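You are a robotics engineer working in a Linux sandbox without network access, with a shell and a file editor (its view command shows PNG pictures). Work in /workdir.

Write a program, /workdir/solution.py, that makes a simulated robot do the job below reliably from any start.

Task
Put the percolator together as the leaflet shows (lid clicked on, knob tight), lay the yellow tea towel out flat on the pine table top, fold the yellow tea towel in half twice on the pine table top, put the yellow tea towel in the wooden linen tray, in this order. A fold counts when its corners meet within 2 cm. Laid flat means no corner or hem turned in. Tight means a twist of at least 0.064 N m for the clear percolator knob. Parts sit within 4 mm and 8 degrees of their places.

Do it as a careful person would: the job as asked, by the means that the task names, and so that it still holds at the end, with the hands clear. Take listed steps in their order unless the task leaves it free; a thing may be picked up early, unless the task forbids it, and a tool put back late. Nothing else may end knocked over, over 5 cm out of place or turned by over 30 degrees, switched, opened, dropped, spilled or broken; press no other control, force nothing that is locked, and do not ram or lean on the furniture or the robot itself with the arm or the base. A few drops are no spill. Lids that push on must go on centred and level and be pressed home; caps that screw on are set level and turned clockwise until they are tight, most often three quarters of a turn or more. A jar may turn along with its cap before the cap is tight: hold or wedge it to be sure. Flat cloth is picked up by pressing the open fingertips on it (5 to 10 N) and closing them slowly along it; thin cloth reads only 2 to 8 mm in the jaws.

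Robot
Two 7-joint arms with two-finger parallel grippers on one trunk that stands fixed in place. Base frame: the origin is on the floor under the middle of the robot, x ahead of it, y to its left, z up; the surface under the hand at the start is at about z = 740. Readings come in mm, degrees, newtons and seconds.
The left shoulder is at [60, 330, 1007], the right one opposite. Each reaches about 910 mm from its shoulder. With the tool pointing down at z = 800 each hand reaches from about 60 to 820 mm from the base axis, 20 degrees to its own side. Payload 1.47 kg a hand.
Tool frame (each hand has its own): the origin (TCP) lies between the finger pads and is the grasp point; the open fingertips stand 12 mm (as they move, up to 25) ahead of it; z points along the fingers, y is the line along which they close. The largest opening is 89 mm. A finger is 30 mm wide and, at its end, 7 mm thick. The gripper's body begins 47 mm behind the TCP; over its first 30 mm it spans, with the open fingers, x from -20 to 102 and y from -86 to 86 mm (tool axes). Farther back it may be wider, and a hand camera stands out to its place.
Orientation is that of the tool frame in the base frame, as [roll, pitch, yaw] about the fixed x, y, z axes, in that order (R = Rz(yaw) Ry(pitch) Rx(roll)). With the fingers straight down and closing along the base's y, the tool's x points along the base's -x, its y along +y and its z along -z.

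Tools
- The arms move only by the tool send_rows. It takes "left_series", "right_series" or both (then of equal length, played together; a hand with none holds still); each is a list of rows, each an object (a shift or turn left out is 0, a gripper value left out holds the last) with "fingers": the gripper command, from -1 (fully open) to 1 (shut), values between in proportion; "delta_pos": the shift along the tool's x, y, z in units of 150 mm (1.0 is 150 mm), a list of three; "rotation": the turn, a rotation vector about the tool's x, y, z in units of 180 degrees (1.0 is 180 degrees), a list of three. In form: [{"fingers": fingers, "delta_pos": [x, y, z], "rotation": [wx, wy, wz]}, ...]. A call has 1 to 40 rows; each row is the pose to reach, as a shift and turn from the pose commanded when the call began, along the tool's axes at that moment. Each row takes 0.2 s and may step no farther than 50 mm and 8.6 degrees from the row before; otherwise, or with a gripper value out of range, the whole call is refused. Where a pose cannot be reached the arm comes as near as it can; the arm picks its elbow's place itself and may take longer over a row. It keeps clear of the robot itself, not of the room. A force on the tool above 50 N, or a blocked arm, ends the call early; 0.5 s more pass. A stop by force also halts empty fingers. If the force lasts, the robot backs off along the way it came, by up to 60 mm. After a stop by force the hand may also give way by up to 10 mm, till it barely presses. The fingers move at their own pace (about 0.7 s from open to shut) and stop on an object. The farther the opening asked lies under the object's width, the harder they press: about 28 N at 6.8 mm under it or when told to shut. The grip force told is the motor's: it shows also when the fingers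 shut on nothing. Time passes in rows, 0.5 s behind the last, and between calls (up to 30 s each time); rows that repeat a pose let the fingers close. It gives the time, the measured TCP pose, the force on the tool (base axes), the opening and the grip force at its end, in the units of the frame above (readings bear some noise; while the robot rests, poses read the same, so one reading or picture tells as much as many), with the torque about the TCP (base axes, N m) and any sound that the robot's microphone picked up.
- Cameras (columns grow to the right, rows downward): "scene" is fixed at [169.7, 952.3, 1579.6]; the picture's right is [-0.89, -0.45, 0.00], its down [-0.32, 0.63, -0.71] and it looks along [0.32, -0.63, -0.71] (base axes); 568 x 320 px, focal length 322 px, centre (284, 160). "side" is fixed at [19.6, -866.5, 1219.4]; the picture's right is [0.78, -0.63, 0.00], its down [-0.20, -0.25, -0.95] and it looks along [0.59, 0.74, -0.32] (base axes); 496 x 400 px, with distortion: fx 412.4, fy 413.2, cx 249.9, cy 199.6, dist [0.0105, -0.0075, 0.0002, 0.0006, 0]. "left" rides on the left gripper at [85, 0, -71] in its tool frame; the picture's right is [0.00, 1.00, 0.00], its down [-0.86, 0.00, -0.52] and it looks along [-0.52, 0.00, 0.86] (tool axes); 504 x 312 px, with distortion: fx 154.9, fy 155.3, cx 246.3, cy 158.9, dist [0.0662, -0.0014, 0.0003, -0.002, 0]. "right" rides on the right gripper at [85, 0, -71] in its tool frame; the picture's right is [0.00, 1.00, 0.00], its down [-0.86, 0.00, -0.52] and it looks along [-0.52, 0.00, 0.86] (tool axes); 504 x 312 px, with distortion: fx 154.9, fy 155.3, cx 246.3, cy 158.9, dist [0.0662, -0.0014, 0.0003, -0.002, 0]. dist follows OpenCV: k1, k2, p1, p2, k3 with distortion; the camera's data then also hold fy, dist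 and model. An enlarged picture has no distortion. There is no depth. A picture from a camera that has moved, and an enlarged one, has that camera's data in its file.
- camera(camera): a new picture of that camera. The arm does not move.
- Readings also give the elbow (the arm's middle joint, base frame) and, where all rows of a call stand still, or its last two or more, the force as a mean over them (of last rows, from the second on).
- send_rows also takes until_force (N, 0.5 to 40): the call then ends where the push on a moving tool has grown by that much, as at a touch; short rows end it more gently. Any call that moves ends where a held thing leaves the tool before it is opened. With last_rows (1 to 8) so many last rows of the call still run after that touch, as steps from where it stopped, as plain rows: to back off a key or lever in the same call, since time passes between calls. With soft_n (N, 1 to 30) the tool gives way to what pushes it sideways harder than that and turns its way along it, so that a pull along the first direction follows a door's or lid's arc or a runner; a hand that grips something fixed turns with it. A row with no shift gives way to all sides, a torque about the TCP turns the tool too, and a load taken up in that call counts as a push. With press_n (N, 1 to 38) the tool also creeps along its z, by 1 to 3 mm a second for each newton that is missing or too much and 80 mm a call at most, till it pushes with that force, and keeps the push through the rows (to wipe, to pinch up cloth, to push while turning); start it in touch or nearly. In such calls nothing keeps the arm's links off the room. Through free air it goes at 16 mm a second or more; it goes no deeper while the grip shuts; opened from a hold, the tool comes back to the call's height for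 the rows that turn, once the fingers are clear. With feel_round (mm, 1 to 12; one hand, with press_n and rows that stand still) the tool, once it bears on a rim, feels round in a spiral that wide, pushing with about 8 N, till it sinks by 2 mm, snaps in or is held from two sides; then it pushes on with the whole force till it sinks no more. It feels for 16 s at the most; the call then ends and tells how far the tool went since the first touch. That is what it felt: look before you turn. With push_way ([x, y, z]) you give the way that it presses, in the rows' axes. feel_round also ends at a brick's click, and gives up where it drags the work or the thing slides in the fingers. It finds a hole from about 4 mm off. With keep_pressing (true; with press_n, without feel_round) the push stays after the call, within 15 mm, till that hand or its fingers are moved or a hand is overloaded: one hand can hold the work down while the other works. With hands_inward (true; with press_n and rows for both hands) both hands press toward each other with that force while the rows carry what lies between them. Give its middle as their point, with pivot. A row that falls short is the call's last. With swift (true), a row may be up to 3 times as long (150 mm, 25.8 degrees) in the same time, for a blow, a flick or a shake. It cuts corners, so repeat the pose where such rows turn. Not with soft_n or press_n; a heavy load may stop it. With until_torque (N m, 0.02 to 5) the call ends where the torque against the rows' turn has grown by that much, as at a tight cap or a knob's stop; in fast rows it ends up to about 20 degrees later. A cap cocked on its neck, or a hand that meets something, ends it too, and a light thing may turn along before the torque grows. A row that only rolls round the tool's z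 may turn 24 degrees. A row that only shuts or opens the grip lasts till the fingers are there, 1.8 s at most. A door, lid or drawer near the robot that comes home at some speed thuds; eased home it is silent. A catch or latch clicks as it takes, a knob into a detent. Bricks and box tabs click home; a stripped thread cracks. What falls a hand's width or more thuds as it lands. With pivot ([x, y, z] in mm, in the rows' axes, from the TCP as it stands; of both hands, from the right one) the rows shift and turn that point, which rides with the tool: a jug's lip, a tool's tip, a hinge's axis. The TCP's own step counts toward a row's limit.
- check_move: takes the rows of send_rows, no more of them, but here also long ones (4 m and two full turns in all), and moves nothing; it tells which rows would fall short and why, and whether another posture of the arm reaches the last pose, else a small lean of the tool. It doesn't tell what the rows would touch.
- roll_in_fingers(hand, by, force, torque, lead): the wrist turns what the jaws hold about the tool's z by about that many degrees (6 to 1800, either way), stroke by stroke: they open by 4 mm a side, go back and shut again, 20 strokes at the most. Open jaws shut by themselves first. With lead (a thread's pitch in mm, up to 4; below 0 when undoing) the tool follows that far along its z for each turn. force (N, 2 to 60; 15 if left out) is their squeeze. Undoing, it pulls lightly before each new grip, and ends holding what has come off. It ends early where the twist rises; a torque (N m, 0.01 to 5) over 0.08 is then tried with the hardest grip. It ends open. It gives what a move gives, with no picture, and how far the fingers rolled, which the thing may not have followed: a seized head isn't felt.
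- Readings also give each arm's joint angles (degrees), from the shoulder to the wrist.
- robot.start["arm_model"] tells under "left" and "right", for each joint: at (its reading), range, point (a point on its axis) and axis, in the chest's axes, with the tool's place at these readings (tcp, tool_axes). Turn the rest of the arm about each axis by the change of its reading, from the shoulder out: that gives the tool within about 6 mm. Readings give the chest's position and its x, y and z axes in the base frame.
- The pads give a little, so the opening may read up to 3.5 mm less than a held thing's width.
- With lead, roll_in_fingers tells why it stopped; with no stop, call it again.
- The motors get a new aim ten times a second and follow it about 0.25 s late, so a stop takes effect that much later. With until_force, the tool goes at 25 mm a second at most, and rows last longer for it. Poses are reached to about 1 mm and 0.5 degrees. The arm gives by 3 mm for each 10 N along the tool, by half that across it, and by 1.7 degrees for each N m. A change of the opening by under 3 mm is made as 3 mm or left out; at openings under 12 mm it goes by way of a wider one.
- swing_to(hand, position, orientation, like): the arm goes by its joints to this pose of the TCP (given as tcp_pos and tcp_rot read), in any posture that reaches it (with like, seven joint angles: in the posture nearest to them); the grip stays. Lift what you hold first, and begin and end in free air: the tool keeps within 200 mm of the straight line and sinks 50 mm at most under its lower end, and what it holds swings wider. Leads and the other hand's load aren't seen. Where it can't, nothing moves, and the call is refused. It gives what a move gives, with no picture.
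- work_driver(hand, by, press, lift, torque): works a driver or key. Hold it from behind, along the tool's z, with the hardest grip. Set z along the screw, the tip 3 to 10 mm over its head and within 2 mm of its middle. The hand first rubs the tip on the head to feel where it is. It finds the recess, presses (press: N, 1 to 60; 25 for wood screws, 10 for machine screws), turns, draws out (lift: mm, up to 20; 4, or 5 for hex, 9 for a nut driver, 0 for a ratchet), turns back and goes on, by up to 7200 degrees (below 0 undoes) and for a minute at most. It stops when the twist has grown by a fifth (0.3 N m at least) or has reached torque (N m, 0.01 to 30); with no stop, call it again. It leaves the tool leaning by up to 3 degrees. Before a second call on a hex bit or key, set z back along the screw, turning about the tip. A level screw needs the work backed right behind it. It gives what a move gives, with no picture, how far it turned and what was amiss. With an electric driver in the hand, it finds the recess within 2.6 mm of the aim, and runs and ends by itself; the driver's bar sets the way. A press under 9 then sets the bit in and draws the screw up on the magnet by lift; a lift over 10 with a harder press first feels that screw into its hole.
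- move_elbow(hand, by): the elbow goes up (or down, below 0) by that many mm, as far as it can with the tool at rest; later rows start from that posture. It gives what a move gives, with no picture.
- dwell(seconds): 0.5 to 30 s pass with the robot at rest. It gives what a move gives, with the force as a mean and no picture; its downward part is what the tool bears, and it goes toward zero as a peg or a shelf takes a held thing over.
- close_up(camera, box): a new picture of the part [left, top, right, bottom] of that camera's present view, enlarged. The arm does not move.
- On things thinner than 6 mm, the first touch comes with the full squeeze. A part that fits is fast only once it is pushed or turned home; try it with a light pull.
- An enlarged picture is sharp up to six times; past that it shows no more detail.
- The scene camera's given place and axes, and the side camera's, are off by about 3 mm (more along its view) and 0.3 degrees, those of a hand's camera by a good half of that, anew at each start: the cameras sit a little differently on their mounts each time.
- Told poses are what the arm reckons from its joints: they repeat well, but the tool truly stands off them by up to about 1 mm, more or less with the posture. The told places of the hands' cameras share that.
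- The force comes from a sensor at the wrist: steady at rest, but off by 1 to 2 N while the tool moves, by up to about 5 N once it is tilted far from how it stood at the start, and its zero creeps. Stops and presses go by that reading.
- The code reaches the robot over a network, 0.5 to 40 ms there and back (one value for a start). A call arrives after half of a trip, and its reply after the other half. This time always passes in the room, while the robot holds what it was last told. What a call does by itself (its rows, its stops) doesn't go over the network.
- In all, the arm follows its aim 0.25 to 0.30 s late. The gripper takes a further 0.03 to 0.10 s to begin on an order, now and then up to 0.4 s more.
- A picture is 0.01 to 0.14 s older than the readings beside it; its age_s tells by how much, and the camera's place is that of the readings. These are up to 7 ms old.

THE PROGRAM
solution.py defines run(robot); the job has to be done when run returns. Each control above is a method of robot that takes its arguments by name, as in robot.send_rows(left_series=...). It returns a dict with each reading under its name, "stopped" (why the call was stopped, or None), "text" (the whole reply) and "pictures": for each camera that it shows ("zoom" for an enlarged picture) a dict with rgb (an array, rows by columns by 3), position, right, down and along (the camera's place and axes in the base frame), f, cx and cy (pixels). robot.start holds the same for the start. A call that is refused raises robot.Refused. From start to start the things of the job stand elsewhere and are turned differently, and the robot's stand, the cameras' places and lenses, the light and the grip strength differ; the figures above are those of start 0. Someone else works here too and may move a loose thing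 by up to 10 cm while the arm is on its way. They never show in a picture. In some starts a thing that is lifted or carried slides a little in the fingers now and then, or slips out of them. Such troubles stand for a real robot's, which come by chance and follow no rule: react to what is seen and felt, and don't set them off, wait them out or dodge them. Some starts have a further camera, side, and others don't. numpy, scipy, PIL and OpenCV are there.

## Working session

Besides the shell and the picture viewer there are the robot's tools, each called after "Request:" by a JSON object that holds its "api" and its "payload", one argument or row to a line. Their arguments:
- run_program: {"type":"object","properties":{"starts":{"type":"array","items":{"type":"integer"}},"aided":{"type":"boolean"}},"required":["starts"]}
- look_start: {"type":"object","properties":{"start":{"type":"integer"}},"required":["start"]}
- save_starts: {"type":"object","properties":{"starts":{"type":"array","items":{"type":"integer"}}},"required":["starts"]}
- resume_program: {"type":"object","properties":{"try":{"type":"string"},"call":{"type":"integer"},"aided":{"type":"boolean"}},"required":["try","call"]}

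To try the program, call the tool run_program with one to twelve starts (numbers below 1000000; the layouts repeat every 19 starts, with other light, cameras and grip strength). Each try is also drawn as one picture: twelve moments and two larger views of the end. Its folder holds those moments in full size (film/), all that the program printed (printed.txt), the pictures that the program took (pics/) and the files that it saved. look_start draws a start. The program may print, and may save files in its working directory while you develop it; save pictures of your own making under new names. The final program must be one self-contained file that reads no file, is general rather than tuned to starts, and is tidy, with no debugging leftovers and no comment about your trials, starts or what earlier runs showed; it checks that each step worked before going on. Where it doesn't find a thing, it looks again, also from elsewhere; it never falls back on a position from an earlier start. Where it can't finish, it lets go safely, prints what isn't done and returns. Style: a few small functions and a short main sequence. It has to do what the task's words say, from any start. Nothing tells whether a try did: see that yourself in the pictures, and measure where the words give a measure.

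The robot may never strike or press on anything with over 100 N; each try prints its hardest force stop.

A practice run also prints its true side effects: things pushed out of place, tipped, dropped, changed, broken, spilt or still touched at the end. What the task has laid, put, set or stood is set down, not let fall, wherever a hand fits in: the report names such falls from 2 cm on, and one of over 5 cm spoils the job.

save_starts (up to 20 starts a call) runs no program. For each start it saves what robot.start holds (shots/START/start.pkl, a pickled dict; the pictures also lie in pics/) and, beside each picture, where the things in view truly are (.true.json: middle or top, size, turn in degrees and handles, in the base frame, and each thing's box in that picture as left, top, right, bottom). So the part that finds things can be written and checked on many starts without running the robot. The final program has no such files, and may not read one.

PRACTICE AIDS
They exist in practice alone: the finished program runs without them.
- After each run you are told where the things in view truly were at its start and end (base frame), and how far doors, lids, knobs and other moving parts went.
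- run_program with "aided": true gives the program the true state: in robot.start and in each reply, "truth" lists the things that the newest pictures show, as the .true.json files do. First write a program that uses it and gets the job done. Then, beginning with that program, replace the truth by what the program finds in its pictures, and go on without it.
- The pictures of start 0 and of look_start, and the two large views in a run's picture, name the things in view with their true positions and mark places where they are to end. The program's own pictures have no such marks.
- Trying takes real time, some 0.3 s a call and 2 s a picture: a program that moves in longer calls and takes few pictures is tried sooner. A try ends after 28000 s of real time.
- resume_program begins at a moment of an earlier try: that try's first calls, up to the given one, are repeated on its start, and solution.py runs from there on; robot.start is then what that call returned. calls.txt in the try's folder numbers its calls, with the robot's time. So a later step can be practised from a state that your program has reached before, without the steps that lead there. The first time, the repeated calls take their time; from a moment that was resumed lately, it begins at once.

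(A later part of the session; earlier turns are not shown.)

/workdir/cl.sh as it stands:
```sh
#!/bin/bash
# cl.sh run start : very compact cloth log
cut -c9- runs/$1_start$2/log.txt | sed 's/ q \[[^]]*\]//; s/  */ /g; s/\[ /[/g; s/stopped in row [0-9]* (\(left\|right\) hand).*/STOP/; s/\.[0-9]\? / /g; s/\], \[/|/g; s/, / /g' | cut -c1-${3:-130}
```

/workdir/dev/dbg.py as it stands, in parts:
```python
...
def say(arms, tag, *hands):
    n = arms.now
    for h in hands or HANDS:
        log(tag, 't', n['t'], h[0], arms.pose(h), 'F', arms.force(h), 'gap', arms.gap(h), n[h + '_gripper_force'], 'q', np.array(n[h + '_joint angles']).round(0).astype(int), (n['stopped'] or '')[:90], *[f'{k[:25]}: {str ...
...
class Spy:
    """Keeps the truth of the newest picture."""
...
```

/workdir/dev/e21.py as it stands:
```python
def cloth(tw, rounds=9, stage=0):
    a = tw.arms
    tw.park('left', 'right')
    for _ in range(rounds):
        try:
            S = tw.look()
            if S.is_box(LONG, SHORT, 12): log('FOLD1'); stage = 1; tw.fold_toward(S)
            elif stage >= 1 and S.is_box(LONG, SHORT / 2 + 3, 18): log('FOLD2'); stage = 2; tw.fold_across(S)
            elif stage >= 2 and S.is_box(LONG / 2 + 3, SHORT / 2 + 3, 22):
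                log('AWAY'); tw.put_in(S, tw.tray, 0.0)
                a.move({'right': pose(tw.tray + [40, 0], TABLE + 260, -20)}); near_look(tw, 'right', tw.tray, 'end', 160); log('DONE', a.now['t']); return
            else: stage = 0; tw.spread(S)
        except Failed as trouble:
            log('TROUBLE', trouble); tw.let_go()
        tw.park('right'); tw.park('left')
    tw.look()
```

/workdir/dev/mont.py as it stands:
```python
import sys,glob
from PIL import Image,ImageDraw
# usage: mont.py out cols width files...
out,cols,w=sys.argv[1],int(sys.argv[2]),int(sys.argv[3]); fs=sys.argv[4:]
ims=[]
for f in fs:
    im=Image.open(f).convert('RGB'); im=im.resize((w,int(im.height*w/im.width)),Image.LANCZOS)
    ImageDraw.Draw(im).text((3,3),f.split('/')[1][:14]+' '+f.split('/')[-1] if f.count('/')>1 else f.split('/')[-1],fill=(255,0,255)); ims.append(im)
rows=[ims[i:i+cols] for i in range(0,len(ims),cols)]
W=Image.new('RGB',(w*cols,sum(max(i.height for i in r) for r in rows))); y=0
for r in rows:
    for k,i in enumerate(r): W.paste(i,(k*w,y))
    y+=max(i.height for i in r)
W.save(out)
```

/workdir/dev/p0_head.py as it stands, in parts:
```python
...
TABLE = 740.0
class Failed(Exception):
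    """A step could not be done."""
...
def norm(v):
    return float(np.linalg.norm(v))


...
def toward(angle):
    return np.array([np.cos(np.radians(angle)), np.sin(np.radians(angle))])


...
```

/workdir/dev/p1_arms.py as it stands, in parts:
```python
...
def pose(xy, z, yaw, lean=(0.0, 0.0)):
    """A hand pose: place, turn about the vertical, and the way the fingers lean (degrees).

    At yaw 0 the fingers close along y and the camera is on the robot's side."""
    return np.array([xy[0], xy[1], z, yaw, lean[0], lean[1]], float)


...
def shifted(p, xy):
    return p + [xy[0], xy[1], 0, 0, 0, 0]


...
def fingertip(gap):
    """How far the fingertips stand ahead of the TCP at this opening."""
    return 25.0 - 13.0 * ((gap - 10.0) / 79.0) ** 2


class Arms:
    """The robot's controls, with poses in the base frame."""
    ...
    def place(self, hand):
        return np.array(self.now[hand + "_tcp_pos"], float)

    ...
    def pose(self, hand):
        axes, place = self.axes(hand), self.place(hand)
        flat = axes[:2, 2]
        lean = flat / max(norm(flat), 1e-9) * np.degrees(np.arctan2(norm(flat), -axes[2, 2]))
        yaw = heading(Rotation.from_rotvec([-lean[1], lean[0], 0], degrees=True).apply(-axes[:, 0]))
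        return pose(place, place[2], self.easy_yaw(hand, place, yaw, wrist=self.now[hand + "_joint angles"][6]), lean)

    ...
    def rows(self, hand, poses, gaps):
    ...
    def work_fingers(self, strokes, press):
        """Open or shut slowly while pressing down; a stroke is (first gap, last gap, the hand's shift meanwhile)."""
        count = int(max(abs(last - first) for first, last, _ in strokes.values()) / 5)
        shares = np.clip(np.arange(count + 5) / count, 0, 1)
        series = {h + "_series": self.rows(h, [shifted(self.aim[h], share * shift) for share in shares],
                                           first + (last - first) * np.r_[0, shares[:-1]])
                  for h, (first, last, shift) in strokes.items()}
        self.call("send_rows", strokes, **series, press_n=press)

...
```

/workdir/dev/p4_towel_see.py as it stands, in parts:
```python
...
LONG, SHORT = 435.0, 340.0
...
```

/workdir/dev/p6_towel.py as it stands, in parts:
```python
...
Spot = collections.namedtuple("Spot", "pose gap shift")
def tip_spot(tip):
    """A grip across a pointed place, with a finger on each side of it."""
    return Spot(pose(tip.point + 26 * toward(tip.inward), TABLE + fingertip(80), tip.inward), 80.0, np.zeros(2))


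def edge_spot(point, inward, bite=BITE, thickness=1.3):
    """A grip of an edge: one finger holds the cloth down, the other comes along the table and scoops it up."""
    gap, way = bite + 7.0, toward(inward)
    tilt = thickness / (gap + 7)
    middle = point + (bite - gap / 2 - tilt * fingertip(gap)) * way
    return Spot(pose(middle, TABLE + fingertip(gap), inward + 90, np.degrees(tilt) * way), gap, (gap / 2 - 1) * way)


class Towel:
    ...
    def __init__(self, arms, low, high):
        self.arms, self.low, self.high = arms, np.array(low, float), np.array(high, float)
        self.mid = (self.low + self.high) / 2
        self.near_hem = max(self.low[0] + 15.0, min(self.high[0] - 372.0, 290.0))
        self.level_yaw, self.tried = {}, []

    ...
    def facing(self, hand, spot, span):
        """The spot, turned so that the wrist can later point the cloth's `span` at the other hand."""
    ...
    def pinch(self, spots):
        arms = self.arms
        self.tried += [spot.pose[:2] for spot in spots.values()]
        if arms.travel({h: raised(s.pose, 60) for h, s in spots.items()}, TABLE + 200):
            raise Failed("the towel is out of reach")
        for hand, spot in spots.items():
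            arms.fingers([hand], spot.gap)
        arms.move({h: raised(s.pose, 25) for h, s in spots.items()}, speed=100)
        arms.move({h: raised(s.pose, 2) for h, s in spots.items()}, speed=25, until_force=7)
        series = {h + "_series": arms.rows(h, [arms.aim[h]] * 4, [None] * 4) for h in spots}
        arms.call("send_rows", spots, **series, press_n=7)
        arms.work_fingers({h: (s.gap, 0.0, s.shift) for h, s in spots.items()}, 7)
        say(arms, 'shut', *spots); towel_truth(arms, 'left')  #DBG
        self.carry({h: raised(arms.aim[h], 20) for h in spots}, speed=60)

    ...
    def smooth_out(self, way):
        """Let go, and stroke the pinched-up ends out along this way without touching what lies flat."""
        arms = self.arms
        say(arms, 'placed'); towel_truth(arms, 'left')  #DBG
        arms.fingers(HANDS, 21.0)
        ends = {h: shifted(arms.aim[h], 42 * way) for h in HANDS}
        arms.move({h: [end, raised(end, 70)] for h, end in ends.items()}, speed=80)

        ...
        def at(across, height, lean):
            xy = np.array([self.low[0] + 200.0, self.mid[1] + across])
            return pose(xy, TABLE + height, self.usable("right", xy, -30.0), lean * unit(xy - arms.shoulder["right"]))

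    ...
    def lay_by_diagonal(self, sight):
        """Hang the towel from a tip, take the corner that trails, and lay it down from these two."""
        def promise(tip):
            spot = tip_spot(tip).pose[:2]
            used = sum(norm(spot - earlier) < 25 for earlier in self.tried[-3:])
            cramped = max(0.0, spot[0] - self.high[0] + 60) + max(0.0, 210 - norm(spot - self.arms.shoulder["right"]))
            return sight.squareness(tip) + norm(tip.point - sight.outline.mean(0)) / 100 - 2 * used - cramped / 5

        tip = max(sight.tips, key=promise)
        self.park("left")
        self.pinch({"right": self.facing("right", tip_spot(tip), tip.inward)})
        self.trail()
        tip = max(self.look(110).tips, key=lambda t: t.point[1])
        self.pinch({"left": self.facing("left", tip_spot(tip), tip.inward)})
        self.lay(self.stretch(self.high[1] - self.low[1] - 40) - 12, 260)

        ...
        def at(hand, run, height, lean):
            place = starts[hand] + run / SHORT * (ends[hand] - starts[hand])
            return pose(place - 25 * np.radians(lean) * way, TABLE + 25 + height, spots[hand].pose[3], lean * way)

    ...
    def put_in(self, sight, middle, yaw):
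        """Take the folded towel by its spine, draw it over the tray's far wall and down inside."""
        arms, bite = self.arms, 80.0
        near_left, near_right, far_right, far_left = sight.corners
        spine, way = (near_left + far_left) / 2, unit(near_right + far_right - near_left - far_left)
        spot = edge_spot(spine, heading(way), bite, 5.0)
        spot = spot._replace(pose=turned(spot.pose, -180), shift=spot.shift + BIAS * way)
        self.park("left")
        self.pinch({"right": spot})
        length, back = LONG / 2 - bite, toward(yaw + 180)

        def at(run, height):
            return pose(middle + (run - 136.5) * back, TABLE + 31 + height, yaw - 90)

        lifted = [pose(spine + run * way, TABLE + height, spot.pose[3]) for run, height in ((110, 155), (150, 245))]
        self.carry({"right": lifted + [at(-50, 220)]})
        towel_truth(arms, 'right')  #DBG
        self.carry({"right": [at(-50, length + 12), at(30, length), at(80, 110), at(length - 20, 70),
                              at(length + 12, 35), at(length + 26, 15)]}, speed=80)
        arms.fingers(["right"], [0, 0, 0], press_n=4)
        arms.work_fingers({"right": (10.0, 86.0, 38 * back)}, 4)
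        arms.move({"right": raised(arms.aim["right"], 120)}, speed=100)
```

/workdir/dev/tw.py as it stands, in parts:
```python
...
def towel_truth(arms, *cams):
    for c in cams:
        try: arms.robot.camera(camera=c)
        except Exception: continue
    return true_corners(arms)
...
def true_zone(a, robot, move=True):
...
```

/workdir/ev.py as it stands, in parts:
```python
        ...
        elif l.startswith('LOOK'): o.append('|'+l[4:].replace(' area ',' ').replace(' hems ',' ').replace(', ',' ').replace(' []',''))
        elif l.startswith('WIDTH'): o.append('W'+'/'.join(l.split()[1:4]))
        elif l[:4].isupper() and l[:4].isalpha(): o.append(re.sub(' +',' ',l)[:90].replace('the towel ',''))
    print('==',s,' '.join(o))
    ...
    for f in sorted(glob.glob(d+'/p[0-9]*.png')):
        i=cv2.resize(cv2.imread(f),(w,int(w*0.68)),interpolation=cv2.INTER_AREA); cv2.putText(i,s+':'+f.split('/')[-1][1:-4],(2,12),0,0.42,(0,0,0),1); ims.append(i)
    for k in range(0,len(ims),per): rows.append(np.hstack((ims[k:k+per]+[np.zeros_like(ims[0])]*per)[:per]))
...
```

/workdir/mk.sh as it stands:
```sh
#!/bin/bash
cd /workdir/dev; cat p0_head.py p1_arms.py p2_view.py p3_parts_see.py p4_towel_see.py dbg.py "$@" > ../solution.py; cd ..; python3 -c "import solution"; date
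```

Request:
{"api": "resume_program", "payload": {
  "try": "037_start12",
  "call": 108,
  "aided": true
}}

```text
start 12: the program ran to its end; ended at 352 s after 51 calls; force stops 0; side effects: linen box was pushed out of place; picture: runs/038_start12/film.png
truly, at the start (base frame, mm): percolator pot middle [561.0, 339.0, 802.0], turned -48.0 degrees; pump stem middle [406.0, 251.0, 808.0], turned -87.0 degrees; grounds basket middle [399.0, 343.0, 764.0], turned -87.0 degrees; spreader plate middle [296.0, 260.0, 750.0], turned -87.0 degrees; percolator lid middle [293.0, 385.0, 756.0], turned -87.0 degrees; clear percolator knob middle [397.0, 432.0, 758.0], turned -87.0 degrees; yellow tea towel middle [452.0, -18.0, 765.0], its own corners [[366.0, -88.0, 741.0], [435.0, 27.0, 743.0], [410.0, 65.0, 742.0], [537.0, -123.0, 741.0]], 21% lying open; pine table top top [620.0, -2.0, 740.0], turned 90.0 degrees; linen box top [452.0, -253.0, 746.0], turned -83.0 degrees; wooden linen tray middle [452.0, -253.0, 762.0], turned -83.0 degrees; draining tray middle [344.0, 338.0, 746.0], turned -87.0 degrees; percolator leaflet middle [720.0, -2.0, 873.0], turned -90.0 degrees
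truly, at the end (base frame, mm): percolator pot middle [561.0, 339.0, 802.0], turned -48.0 degrees; pump stem middle [406.0, 251.0, 808.0], turned -87.0 degrees; grounds basket middle [399.0, 343.0, 764.0], turned -87.0 degrees; spreader plate middle [296.0, 260.0, 750.0], turned -87.0 degrees; percolator lid middle [293.0, 385.0, 756.0], turned -87.0 degrees; clear percolator knob middle [397.0, 432.0, 758.0], turned -87.0 degrees; yellow tea towel middle [424.0, -469.0, 752.0], its own corners [[511.0, -550.0, 764.0], [531.0, -543.0, 761.0], [530.0, -542.0, 762.0], [530.0, -537.0, 767.0]], 25% lying open; pine table top top [620.0, -2.0, 740.0], turned 90.0 degrees; linen box top [395.0, -469.0, 746.0], turned -90.0 degrees; wooden linen tray middle [395.0, -469.0, 762.0], turned -90.0 degrees; nutmeg tin middle [465.0, -735.0, 778.0], turned -84.0 degrees; ginger tin middle [385.0, -735.0, 778.0], turned -95.0 degrees; moving label middle [605.0, -715.0, 815.0], turned -90.0 degrees; draining tray middle [344.0, 338.0, 746.0], turned -87.0 degrees; label feeder middle [631.0, -715.0, 777.0], turned -90.0 degrees; oregano tin middle [470.0, -830.0, 778.0], turned -93.0 degrees
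```

```bash
cd /workdir; ./cl.sh 038 12 170; python3 dev/mont.py m0.png 5 380 runs/038_start12/[pj]0*.png
```

```text
 true [[261 141 745|261 -292 743|261 -294 748|261 138 746]] open 0.52 top 754.0
LOOK1 area 0.497 hems [1.17 1.14]
 box 435 173 sizes [2 -6 3 -7.2] askew 0 stray 4 missing 4.0
FOLD2
shut t 276 l [270 105 767 0 3 -0.9] F [0 1 7.4] gap 7 4 
shut t 276 r [417 108 766 -179 -2 -0.7] F [-1 1 7.2] gap 6 3 
 true [[262 104 747|261 -291 743|262 -293 747|266 107 743]] open 0.48 top 763.0
 true [[261 29 917|258 -162 743|258 -164 747|265 31 914]] open 0.28 top 932.0
LOOK2 area 0.173 hems []
placed t 287 l [269 -137 780 1 2 -0.1] F [0 0 0.9] gap 6 2 
placed t 287 r [417 -134 780 -179 -3 -0.1] F [-0 0 0.8] gap 6 4 
 true [[262 -138 757|258 -167 743|258 -169 745|265 -136 757]] open 0.26 top 775.0
 true [[266 -168 756|260 -170 743|261 -173 744|268 -177 758]] open 0.26 top 760.0
LOOK3 area 0.258 hems []
 box 220 173 sizes [3 -2 -0 -2 ] askew 1 stray 6 missing 8.1
AWAY
shut t 326 r [346 -41 768 -180 0 -2.7] F [0 1 7.2] gap 14 17 
 true [[265 -178 757|258 -180 743|259 -183 744|267 -188 758]] open 0.21 top 779.0
 true [[615 -528 817|583 -521 789|593 -525 792|610 -518 797]] open 0.07 top 1003.0
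 true [[511 -550 764|531 -543 761|530 -542 762|530 -537 767]] open 0.25 top 774.0
DONE 351.7
```

View /workdir/m0.png

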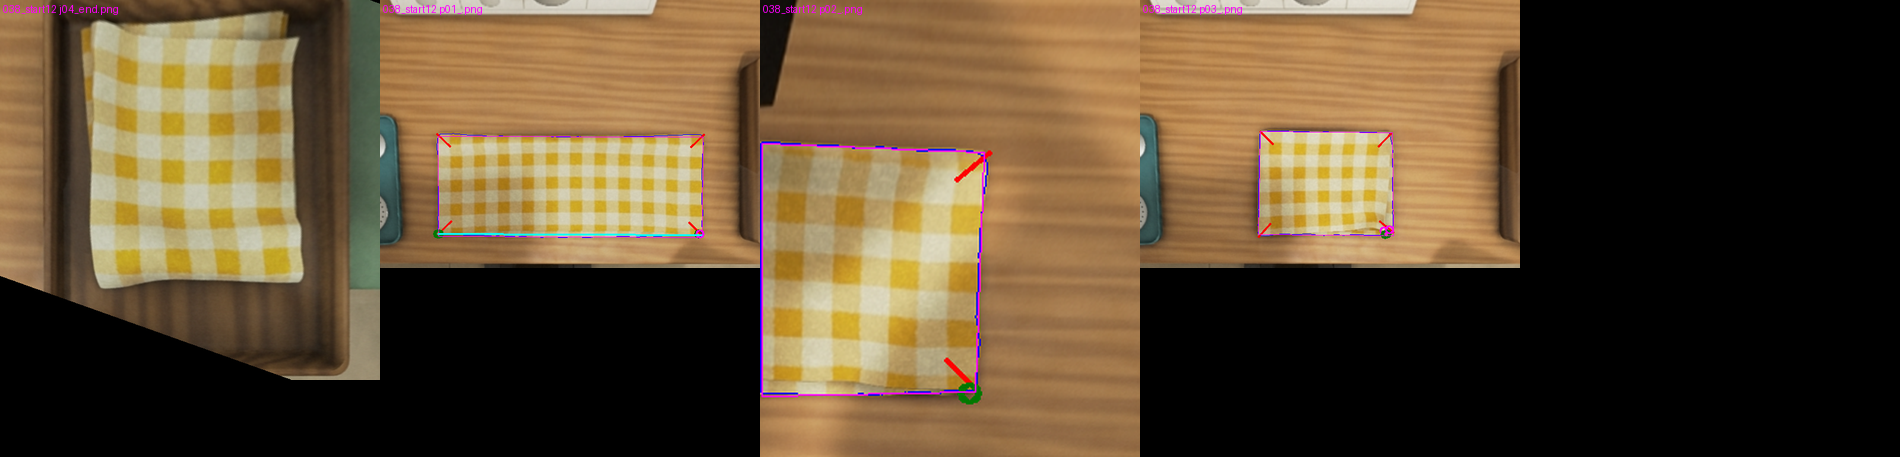

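```bash
cd /workdir; python3 - <<'EOF'
s=open('dev/p1_arms.py').read()
s=s.replace('''        series = {h + "_series": self.rows(h, [shifted(self.aim[h], share * shift) for share in shares],
                                           first + (last - first) * np.r_[0, shares[:-1]])
                  for h, (first, last, shift) in strokes.items()}
''','''        series = {}
        for hand, (first, last, shift) in strokes.items():
            gaps = first + (last - first) * np.r_[0, shares[:-1]]
            series[hand + "_series"] = self.rows(hand, [shifted(self.aim[hand], share * shift) for share in shares],
                                                 np.where(gaps < 13, 0.0, gaps))
''').replace("np.arange(count + 5) / count","np.arange(count + 4) / count")
open('dev/p1_arms.py','w').write(s)
s=open('dev/p6_towel.py').read()
s=s.replace("length, back = LONG / 2 - bite, toward(yaw + 180)","length, back = 165.0, toward(yaw + 180)")
s=s.replace("""[at(-50, length + 12), at(30, length), at(80, 110), at(length - 20, 70),
                              at(length + 12, 35), at(length + 26, 15)]""","""[at(-50, length), at(30, length - 10), at(100, 120), at(length - 15, 70),
                              at(length + 12, 35), at(length + 26, 15)]""")
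s=s.replace("(10.0, 86.0, 38 * back)","(10.0, 76.0, 23 * back)")
s=s.replace('''def edge_spot(''','''def top_spot(tip):
    """A grip of the top layer alone, a little way in from a pointed place."""
    return Spot(pose(tip.point + 48 * toward(tip.inward), TABLE + fingertip(44), tip.inward + 90), 44.0, np.zeros(2))


def edge_spot(''')
s=s.replace('''        self.pinch({"right": self.facing("right", tip_spot(tip), tip.inward)})
''','''        self.hangs += 1
        spot = tip_spot(tip) if self.hangs % 2 else top_spot(tip)
        self.pinch({"right": self.facing("right", spot, tip.inward)})
''').replace("self.level_yaw, self.tried = {}, []","self.level_yaw, self.tried, self.hangs = {}, [], 0")
s=s.replace('''        self.pinch({"left": self.facing("left", tip_spot(tip), tip.inward)})
''','''        if tip.point[1] < arms.place("right")[1] + 200:
            raise Failed("the towel trails too short")
        self.pinch({"left": self.facing("left", tip_spot(tip), tip.inward)})
''').replace('''        def promise(tip):
''','''        arms = self.arms

        def promise(tip):
''').replace("norm(spot - self.arms.shoulder","norm(spot - arms.shoulder")
s=s.replace("say(arms, 'shut', *spots); towel_truth(arms, 'left')","say(arms, 'shut', *spots)").replace("        say(arms, 'placed'); towel_truth(arms, 'left')  #DBG\n","")
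open('dev/p6_towel.py','w').write(s)
s=open('ev.py').read()
s=s.replace("""        elif l.startswith('WIDTH')""","""        elif l.startswith('box'): o.append('<'+re.sub(r'\\.\\d|sizes|askew|stray|missing','',l[12:]).replace('  ',' ').replace('  ',' ').replace('[ ','[').strip()+'>')
        elif l.startswith('true'):
            c=np.array(eval(l[5:l.index('open')])); d=np.linalg.norm(c[:,None,:2]-c[None,:,:2],axis=2); s2=np.sort(d,axis=1)
            if s2[:,3].max()<60: o.append('{4:%d z%d}'%(s2[:,3].max(),np.ptp(c[:,2])))
            elif s2[:,1].max()<45 and s2[:,2].min()>300: o.append('{2:%d}'%s2[:,1].max())
        elif l.startswith('WIDTH')""").replace("[:90]","[:130]").replace("elif l[:4].isupper() and l[:4].isalpha()","elif l[:3].isupper() and l[:3].isalpha()")
open('ev.py','w').write(s)
EOF
cat > dev/v.py <<'EOF'
F1 = 8.0; F2 = 7.0; BIAS = 3.0
def run(robot):
    a = Arms(Spy(robot)); cloth(true_zone(a, robot), 8)
EOF
./mk.sh p6_towel.py tw.py e21.py v.py
```

```text
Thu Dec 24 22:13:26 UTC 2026
```

Request:
{"api": "run_program", "payload": {
  "starts": [0,2,4,14],
  "aided": true
}}

```text
start 0: the program ran to its end; ended at 535 s after 224 calls; force stops 0; side effects: linen box was pushed out of place; picture: runs/039_start0/film.png
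truly, at the start (base frame, mm): percolator pot middle [642.0, 453.0, 802.0], turned -110.0 degrees; pump stem middle [478.0, 328.0, 808.0], turned -87.0 degrees; grounds basket middle [470.0, 421.0, 764.0], turned -87.0 degrees; spreader plate middle [367.0, 337.0, 750.0], turned -87.0 degrees; percolator lid middle [365.0, 462.0, 756.0], turned -87.0 degrees; clear percolator knob middle [468.0, 510.0, 758.0], turned -87.0 degrees; yellow tea towel middle [495.0, 66.0, 764.0], its own corners [[411.0, -12.0, 741.0], [472.0, 118.0, 741.0], [432.0, 136.0, 741.0], [576.0, -43.0, 741.0]], 21% lying open; pine table top top [670.0, 98.0, 740.0], turned 90.0 degrees; linen box top [506.0, -154.0, 746.0], turned -92.0 degrees; wooden linen tray middle [506.0, -154.0, 762.0], turned -92.0 degrees; draining tray middle [415.0, 415.0, 746.0], turned -87.0 degrees; percolator leaflet middle [770.0, 98.0, 873.0], turned -90.0 degrees
truly, at the end (base frame, mm): percolator pot middle [642.0, 453.0, 802.0], turned -110.0 degrees; pump stem middle [478.0, 328.0, 808.0], turned -87.0 degrees; grounds basket middle [470.0, 421.0, 764.0], turned -87.0 degrees; spreader plate middle [367.0, 337.0, 750.0], turned -87.0 degrees; percolator lid middle [365.0, 462.0, 756.0], turned -87.0 degrees; clear percolator knob middle [468.0, 510.0, 758.0], turned -87.0 degrees; yellow tea towel middle [407.0, 186.0, 753.0], its own corners [[352.0, 47.0, 741.0], [320.0, 268.0, 746.0], [633.0, 228.0, 749.0], [366.0, 201.0, 741.0]], 29% lying open; pine table top top [670.0, 98.0, 740.0], turned 90.0 degrees; linen box top [475.0, -354.0, 746.0], turned -92.0 degrees; ginger tin middle [435.0, -635.0, 778.0], turned -95.0 degrees; wooden linen tray middle [475.0, -354.0, 762.0], turned -92.0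 degrees; nutmeg tin middle [515.0, -635.0, 778.0], turned -84.0 degrees; percolator leaflet middle [770.0, 98.0, 873.0], turned -90.0 degrees; paprika tin middle [440.0, -730.0, 778.0], turned -86.0 degrees

start 2: the program ran to its end; ended at 608 s after 265 calls; force stops 0; side effects: linen box tipped; linen box on the floor; linen box was pushed out of place; linen box was dropped, not set down; picture: runs/039_start2/film.png
truly, at the start (base frame, mm): percolator pot middle [570.0, 303.0, 802.0], turned 85.0 degrees; pump stem middle [438.0, 140.0, 808.0], turned -85.0 degrees; grounds basket middle [427.0, 232.0, 764.0], turned -85.0 degrees; spreader plate middle [327.0, 146.0, 750.0], turned -85.0 degrees; percolator lid middle [321.0, 271.0, 756.0], turned -85.0 degrees; clear percolator knob middle [423.0, 321.0, 758.0], turned -85.0 degrees; yellow tea towel middle [436.0, -98.0, 770.0], its own corners [[349.0, -153.0, 741.0], [428.0, -42.0, 741.0], [373.0, -4.0, 741.0], [545.0, -186.0, 781.0]], 19% lying open; pine table top top [620.0, -52.0, 740.0], turned 90.0 degrees; linen box top [427.0, -305.0, 746.0], turned -66.0 degrees; draining tray middle [373.0, 225.0, 746.0], turned -85.0 degrees; wooden linen tray middle [427.0, -305.0, 762.0], turned -66.0 degrees
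truly, at the end (base frame, mm): percolator pot middle [570.0, 303.0, 802.0], turned 85.0 degrees; pump stem middle [438.0, 140.0, 808.0], turned -85.0 degrees; grounds basket middle [427.0, 232.0, 764.0], turned -85.0 degrees; spreader plate middle [327.0, 146.0, 750.0], turned -85.0 degrees; percolator lid middle [321.0, 271.0, 756.0], turned -85.0 degrees; clear percolator knob middle [423.0, 321.0, 758.0], turned -85.0 degrees; yellow tea towel middle [453.0, -75.0, 759.0], its own corners [[380.0, 51.0, 748.0], [489.0, -133.0, 753.0], [475.0, -213.0, 745.0], [384.0, 10.0, 741.0]], 21% lying open; pine table top top [620.0, -52.0, 740.0], turned 90.0 degrees; percolator leaflet middle [722.0, -52.0, 873.0], turned -89.0 degrees

start 4: the program ran to its end; ended at 619 s after 255 calls; force stops 2, the hardest at 59 N; side effects: linen box was pushed out of place; picture: runs/039_start4/film.png
truly, at the start (base frame, mm): percolator pot middle [597.0, 314.0, 802.0], turned -53.0 degrees; pump stem middle [441.0, 218.0, 808.0], turned -92.0 degrees; grounds basket middle [442.0, 311.0, 764.0], turned -92.0 degrees; spreader plate middle [332.0, 237.0, 750.0], turned -92.0 degrees; percolator lid middle [341.0, 362.0, 756.0], turned -92.0 degrees; clear percolator knob middle [448.0, 400.0, 758.0], turned -92.0 degrees; yellow tea towel middle [431.0, -59.0, 765.0], its own corners [[345.0, -129.0, 741.0], [420.0, 2.0, 741.0], [378.0, 32.0, 744.0], [528.0, -143.0, 741.0]], 20% lying open; pine table top top [670.0, -2.0, 740.0], turned 90.0 degrees; linen box top [485.0, -324.0, 746.0], turned -85.0 degrees; wooden linen tray middle [485.0, -324.0, 762.0], turned -85.0 degrees; draining tray middle [387.0, 310.0, 746.0], turned -92.0 degrees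; percolator leaflet middle [766.0, -23.0, 873.0], turned -91.0 degrees
truly, at the end (base frame, mm): percolator pot middle [597.0, 314.0, 802.0], turned -53.0 degrees; pump stem middle [441.0, 218.0, 808.0], turned -92.0 degrees; grounds basket middle [442.0, 311.0, 764.0], turned -92.0 degrees; spreader plate middle [332.0, 237.0, 750.0], turned -92.0 degrees; percolator lid middle [341.0, 362.0, 756.0], turned -92.0 degrees; clear percolator knob middle [448.0, 400.0, 758.0], turned -92.0 degrees; yellow tea towel middle [462.0, -100.0, 742.0], its own corners [[296.0, -319.0, 741.0], [302.0, 115.0, 741.0], [630.0, 115.0, 747.0], [602.0, -297.0, 762.0]], 99% lying open; pine table top top [670.0, -2.0, 740.0], turned 90.0 degrees; linen box top [760.0, -355.0, 746.0], turned -12.0 degrees; ginger tin middle [435.0, -735.0, 778.0], turned -95.0 degrees

start 14: the program ran to its end; ended at 492 s after 216 calls; force stops 0; side effects: linen box was pushed out of place; picture: runs/039_start14/film.png
truly, at the start (base frame, mm): percolator pot middle [592.0, 458.0, 802.0], turned -95.0 degrees; pump stem middle [425.0, 320.0, 808.0], turned -97.0 degrees; grounds basket middle [433.0, 412.0, 764.0], turned -97.0 degrees; spreader plate middle [318.0, 348.0, 750.0], turned -97.0 degrees; percolator lid middle [336.0, 471.0, 756.0], turned -97.0 degrees; clear percolator knob middle [447.0, 500.0, 758.0], turned -97.0 degrees; yellow tea towel middle [423.0, 42.0, 767.0], its own corners [[333.0, -22.0, 741.0], [399.0, 74.0, 741.0], [370.0, 124.0, 741.0], [503.0, -60.0, 741.0]], 20% lying open; pine table top top [620.0, 98.0, 740.0], turned 90.0 degrees; linen box top [430.0, -255.0, 746.0], turned -97.0 degrees; percolator leaflet middle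 [670.0, 143.0, 873.0], turned -80.0 degrees; wooden linen tray middle [430.0, -255.0, 762.0], turned -97.0 degrees; draining tray middle [378.0, 416.0, 746.0], turned -97.0 degrees
truly, at the end (base frame, mm): percolator pot middle [592.0, 458.0, 802.0], turned -95.0 degrees; pump stem middle [425.0, 320.0, 808.0], turned -97.0 degrees; grounds basket middle [433.0, 412.0, 764.0], turned -97.0 degrees; spreader plate middle [318.0, 348.0, 750.0], turned -97.0 degrees; percolator lid middle [336.0, 471.0, 756.0], turned -97.0 degrees; clear percolator knob middle [447.0, 500.0, 758.0], turned -97.0 degrees; yellow tea towel middle [488.0, -4.0, 742.0], its own corners [[389.0, 205.0, 741.0], [443.0, -225.0, 753.0], [436.0, -227.0, 741.0], [391.0, 207.0, 741.0]], 50% lying open; pine table top top [620.0, 98.0, 740.0], turned 90.0 degrees; linen box top [395.0, -374.0, 746.0], turned -90.0 degrees; wooden linen tray middle [395.0, -374.0, 762.0], turned -90.0 degrees; ginger tin middle [385.0, -635.0, 778.0], turned -95.0 degrees; nutmeg tin middle [465.0, -635.0, 778.0], turned -84.0 degrees; moving label middle [605.0, -615.0, 815.0], turned -90.0 degrees; paprika tin middle [390.0, -730.0, 778.0], turned -86.0 degrees; percolator leaflet middle [705.0, 133.0, 873.0], turned -88.0 degrees; oregano tin middle [470.0, -730.0, 778.0], turned -93.0 degrees
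```

```bash
cd /workdir; ./ev.py 039 170
```

```text
== 0 |1  0.206 r3.5 |2  0.274 l10.8 W388/10.1/2.8 |3  0.5 [0.62 0.37 -0.45] r0.0 TROUBLE is not in the hand |4  0.521 [0.61 0.29 -0.36] r3.1 |5  0.371 l2.4 W489/2.4/3.1 |6  0.239 [-0.39] r0.0 TROUBLE is not in the hand |7  0.248 [-0.42] r4.5 |8  0.3 STOP send_rows t 329.5 l [516.7 -11. 757.6 69.8 -0.1 0. ] F [0.4 0.3 0. ] gap 74.9 0.5 q [ 22 37 16 104 -15 42 -64] stopped in row STOP send_rows t 329.5 r [ 464.4 -240.1 969.6 -29.9 0.1 0.2] F [ 0.3 0.2 -0.3] gap 2.4 27.9 q [ -90 32 114 126 -31 71 -112] stoppe l74.9 W491/74.9/2.4 |9  0.235 r7.3 |10  0.395 l2.8 W477/2.8/3.5 |11  0.538 [1.05 0.69] HEM [38, 80] 44 SHORT [('l', array([354, 25, 789]), array([353, 25, 788, 134, 1, 1])), ('r', array([ 611, -237, 795]), array([ 611, -238, 779, -71 l2.4 r26.9 W435/2.4/26.9 |12  0.285 SHORT [('r', array([574, 134, 958]), array([612, 222, 814, 15, 0, 0]))] ['row 16: the arm is stretched; short by 10.0 mm and 1.0 d TROUBLE is out of reach SHORT [('r', array([573, 135, 960]), array([ 330, -450, 1080, -70, 0, 0]))] ['ow 1: the arm is stretched; short by 39.0 mm and 0.0 |13  0.29Traceback (most recent call last):
  File "/workdir/./ev.py", line 22, in <module>
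    for f in sorted(glob.glob(d+'/p[0-9]*.png')):
                              ~^~~~~~~~~~~~~~~
numpy._core._exceptions._UFuncNoLoopError: ufunc 'add' did not contain a loop with signature matching types (dtype('float64'), dtype('<U12')) -> None
```

View /workdir/m0.png

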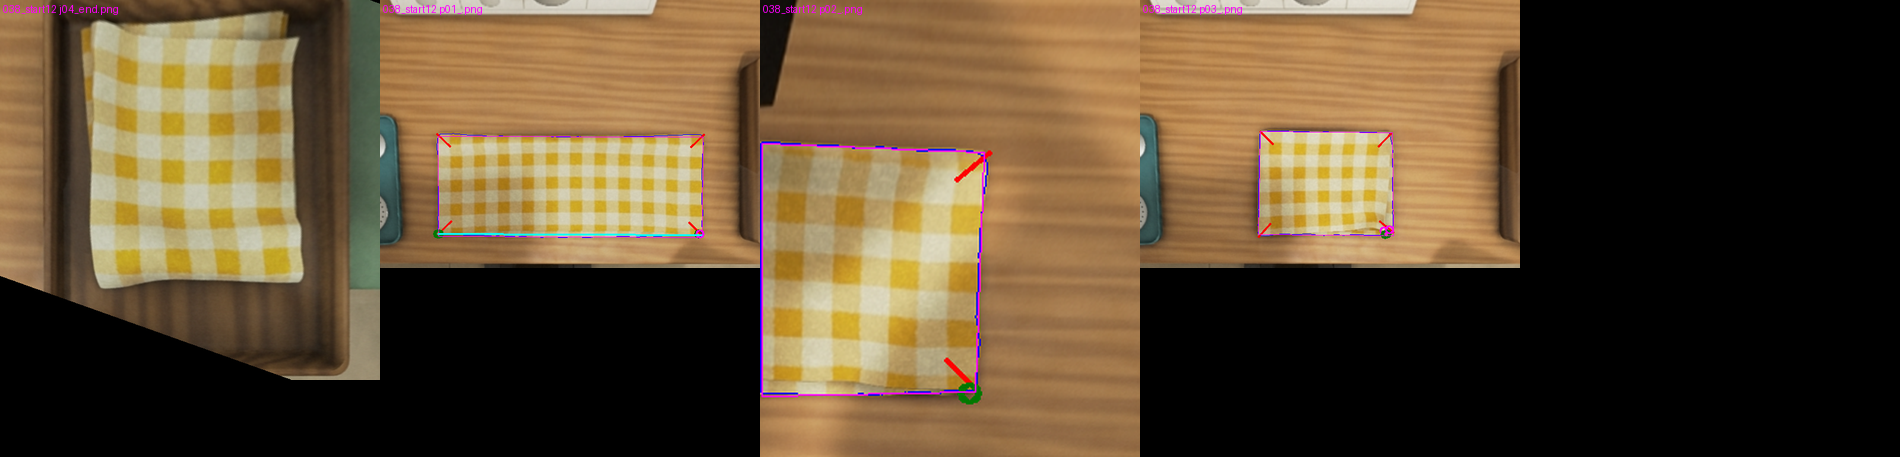

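```bash
cd /workdir; python3 - <<'EOF'
s=open('ev.py').read()
s=s.replace("d=np.linalg.norm(c[:,None,:2]-c[None,:,:2],axis=2); s2=np.sort(d,axis=1)","s2=np.sort(np.linalg.norm(c[:,None,:2]-c[None,:,:2],axis=2),axis=1)")
s=s.replace("o.append(re.sub(' +',' ',l)[:130].replace('the towel ',''))","o.append(re.sub(' +',' ',re.sub(r'array|[(),]|q \\[.*?\\]|\\.\\d|stopped in row|send_rows','',l))[:150].replace('the towel ','').replace('TROUBLE is','!').replace('[ ','['))")
s=s.replace("int(w*0.68)","int(w*0.72)")
open('ev.py','w').write(s)
EOF
./ev.py 039 135 | tail -3
```

```text
== 14 |1  0.203 r3.6 |2  0.411 l11.2 W466/10.8/3.6 |3  0.506 [1.02 0.7 -0.44] <0 [27 -37 27 -37] 3 130 185> HEM [80 38] -48 l11.2 r2.4 W403/11.6/2.4 |4  0.973 [1.18] <0 [0 -4 -15 -6] 4 9 9> HEM [38 38] -4 l2.4 r1.6 W406/2.4/1.6 |5  0.978 [1.14] <0 [1 -7 -10 -3] 4 8 7> FOLD1 l2.0 r5.6 {2:3} |6  0.493 [1.15] <3 [0 -8 7. -4] 6 8 9> FOLD2 l2.4 r1.2 |7  0.197 SHORT ['l' [224 -211 785] [224 -211 849 -3 2 0] 'r' [372 -219 793] [371 -219 849 -183 -2 0]] ['ow 4: the arm would meet the other arm; short by 9  |8  0.256 <3 [31 -15 -11 2] 11 7 10> r2.8 {2:30} |9  0.341 [-0.48] l4.8 W385/4.8/2.8 {2:25} |10  0.357 [0.78 0.63 -0.01] HEM [38 38] 23 l7.6 r2.8 W414/2.8/2.8 {2:7} |11  0.495 [1.14 1.14] HEM [38 38] 178 l5.6 r3.2 W415/2.4/3.2 {2:7} |12  0.493 [1.17]
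== 2 |1  0.218 STOP t 44 l [330. 450. 1079 69 -0 -0] F [0 0 -0] gap 88 0 3 right hand: the held thing left the tool; the commanded pose is now the STOP t 44 r [507 -223 757 -83. -0 -0. ] F [-0 -0 0] gap 74 0 3 right hand: the held thing left the tool; the commanded pose is now the r74.5 |2  0.218 l6.5 W490/6.1/74.5 |3  0.211 r2.5 |4  0.252 STOP t 155 l [404 -88 758 68 0. -0. ] F [-0 0. 0] gap 73 0 3 left hand: the held thing left the tool; the commanded pose is now the STOP t 155 r [416 -432 970 -31. 0 0] F [0. 0 -0] gap 2 28 3 left hand: the held thing left the tool; the commanded pose is now the l73.2 W491/74.5/2.5 |5  0.247 STOP t 205 l [330 450 1079 69 0. -0] F [-0 0 0] gap 88 0 8 right hand: the held thing left the tool; the commanded pose is now the STOP t 205 r [513 -439 771 -69 0 -0] F [-0 0 4] gap 54 1 8 right hand: the held thing left the tool; the commanded pose is now the r54.0 |6  0.241 TROUBLE trails too short |7  0.257 r7.2 |8  0.274 l0.0 ! not in the hand |9  0.236 STOP t 322 l [330 450. 1079 70. -0 -0] F [-0 0 -0] gap 88 0 4 right hand: the held thing left the tool; the commanded pose is now the STOP t 322 r [375 -129 759 -121 0. -0. ] F [0 0 -0] gap 69 0 4 right hand: the held thing left the tool; the commanded pose is now the r69.9 |10  0.234 l2.9 W490/2.9/70.5 |11  0.292 r2.5 |12  0.333 STOP t 439 l [463 -77 757. 73. -0 0] F [-0 0. -0] gap 75 0 3 left hand: the held thing left the tool; the commanded pose is now the STOP t 439 r [415 -434 970. -31 -0 -0] F [0 0 -0] gap 2 7 3 left hand: the held thing left the tool; the commanded pose is now the l75.2 W491/75.2/2.1 |13  0.227 r9.7 |14  0.244 STOP t 532 l [419 -106. 758 86 -0 0] F [-0 0 -0] gap 74 0 3 left hand: the held thing left the tool; the commanded pose is now the STOP t 532 r [420 -430 964 -31.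 -0 -0] F [0 0 -3] gap 10 27 3 left hand: the held thing left the tool; the commanded pose is now the l74.5 W287/75.2/10.4 |15  0.239 r1.1 STOP t 596 l [329 450. 1080. 69 0 -0] F [-0 0 0] gap 88 0 20 right hand: the held thing left the tool; the commanded pose is now th STOP t 596 r [438 -96 1216 -58 28 26] F [1 -0 -0] gap 0 21 20 right hand: the held thing left the tool; the commanded pose is now th TROUBLE could not be carried on |16  0.203
== 4 |1  0.191 r5.8 |2  0.165 l2.9 W428/2.9/5.1 |3  0.362 [0.1 -0.05] r3.2 |4  0.179 l3.2 W330/3.2/2.9 |5  0.314 [0.48 -0.71] r7.7 |6  0.117 l2.6 W406/2.6/7.7 |7  0.456 [0.49 0.48 0.01] <0 [-13 -15 -13 -15] 26 161 182> r1.9 |8  0.334 l2.9 W490/2.6/1.9 |9  0.556 [1.0 0.68 -0.03] HEM [38 80] 38 l2.9 r22.4 W436/2.9/6.4 STOP t 424 l [596 119 771 84 -0 0] F [-0 0 0] gap 2 24 31 right hand: the force on the tool passed its limit at 50 N the readin STOP t 424 r [601 -310 785 -120 0 0] F [-1 -0 -2] gap 6 24 31 right hand: the force on the tool passed its limit at 50 N the readin TROUBLE could not be carried on |10  0.296 r13.1 |11  0.346 l3.8 W444/3.8/2.9 |12  0.551 [0.87 0.23 -0.02] <0 [19 -38 19 -38] 18 119 134> HEM [80 38] -29 l13.1 r5.1 W401/12.8/2.6 STOP t 559 l [633 103 770 79 -0 0. ] F [-0 0 0] gap 20 0 4 right hand: the force on the tool passed its limit at 59 N the reading STOP t 559 r [616 -294 770. -82 -0 -0] F [0 0 -0] gap 11 0 4 right hand: the force on the tool passed its limit at 59 N the reading |13  0.846 [1.17] <0 [6 -44 -40 -40] 12 23 9> HEM [38 38] -6 l2.6 r2.6 W408/2.6/2.6 |14  0.979 [1.18 0.99]
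```

View /workdir/m0.png

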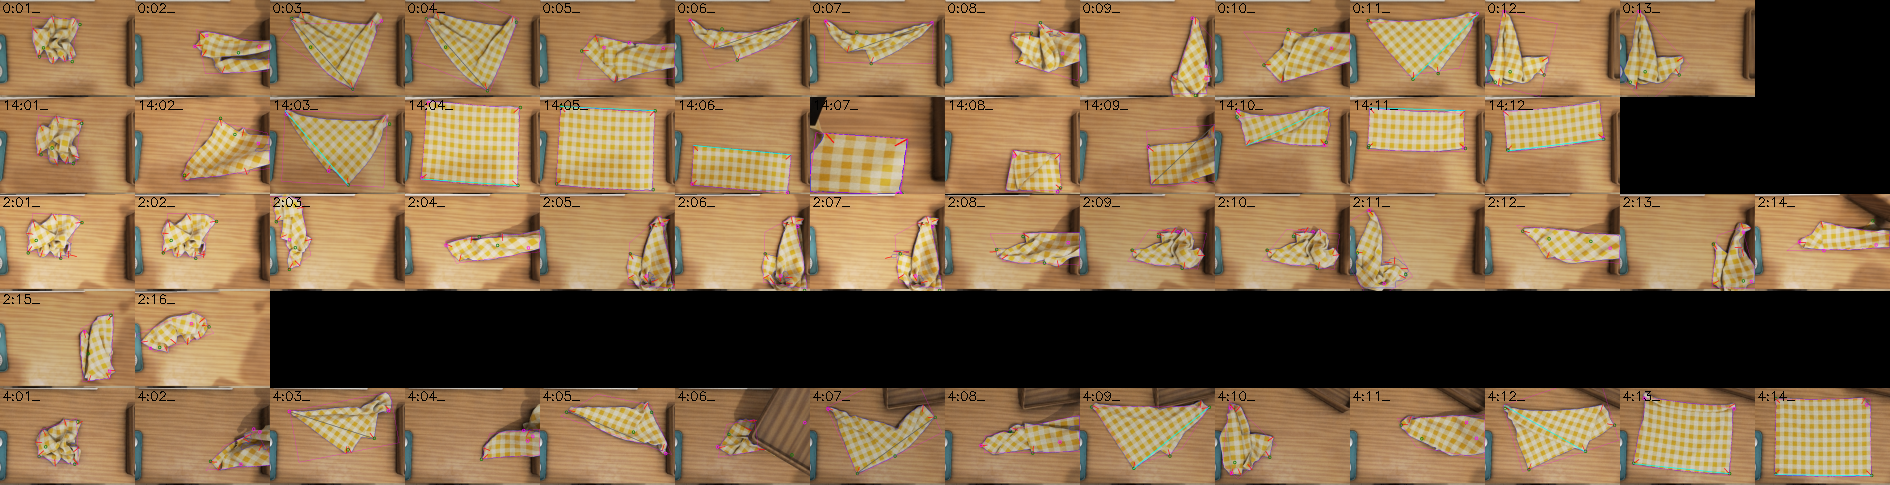

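```bash
cd /workdir; python3 dev/mont.py m0.png 5 380 runs/039_start0/p0[12356]_.png runs/039_start4/p0[12345]_.png runs/039_start14/p0[23468]_.png; grep -A0 true runs/039_start0/log.txt | sed -n '2,6p' | cut -c10-150
```

```text
  true [[450, -153, 743], [478, 44, 748], [527, -10, 768], [476, -247, 945]] open 0.23 top 993.0

  true [[289, -60, 741], [602, 216, 742], [475, 131, 741], [591, -188, 748]] open 0.51 top 782.0
```

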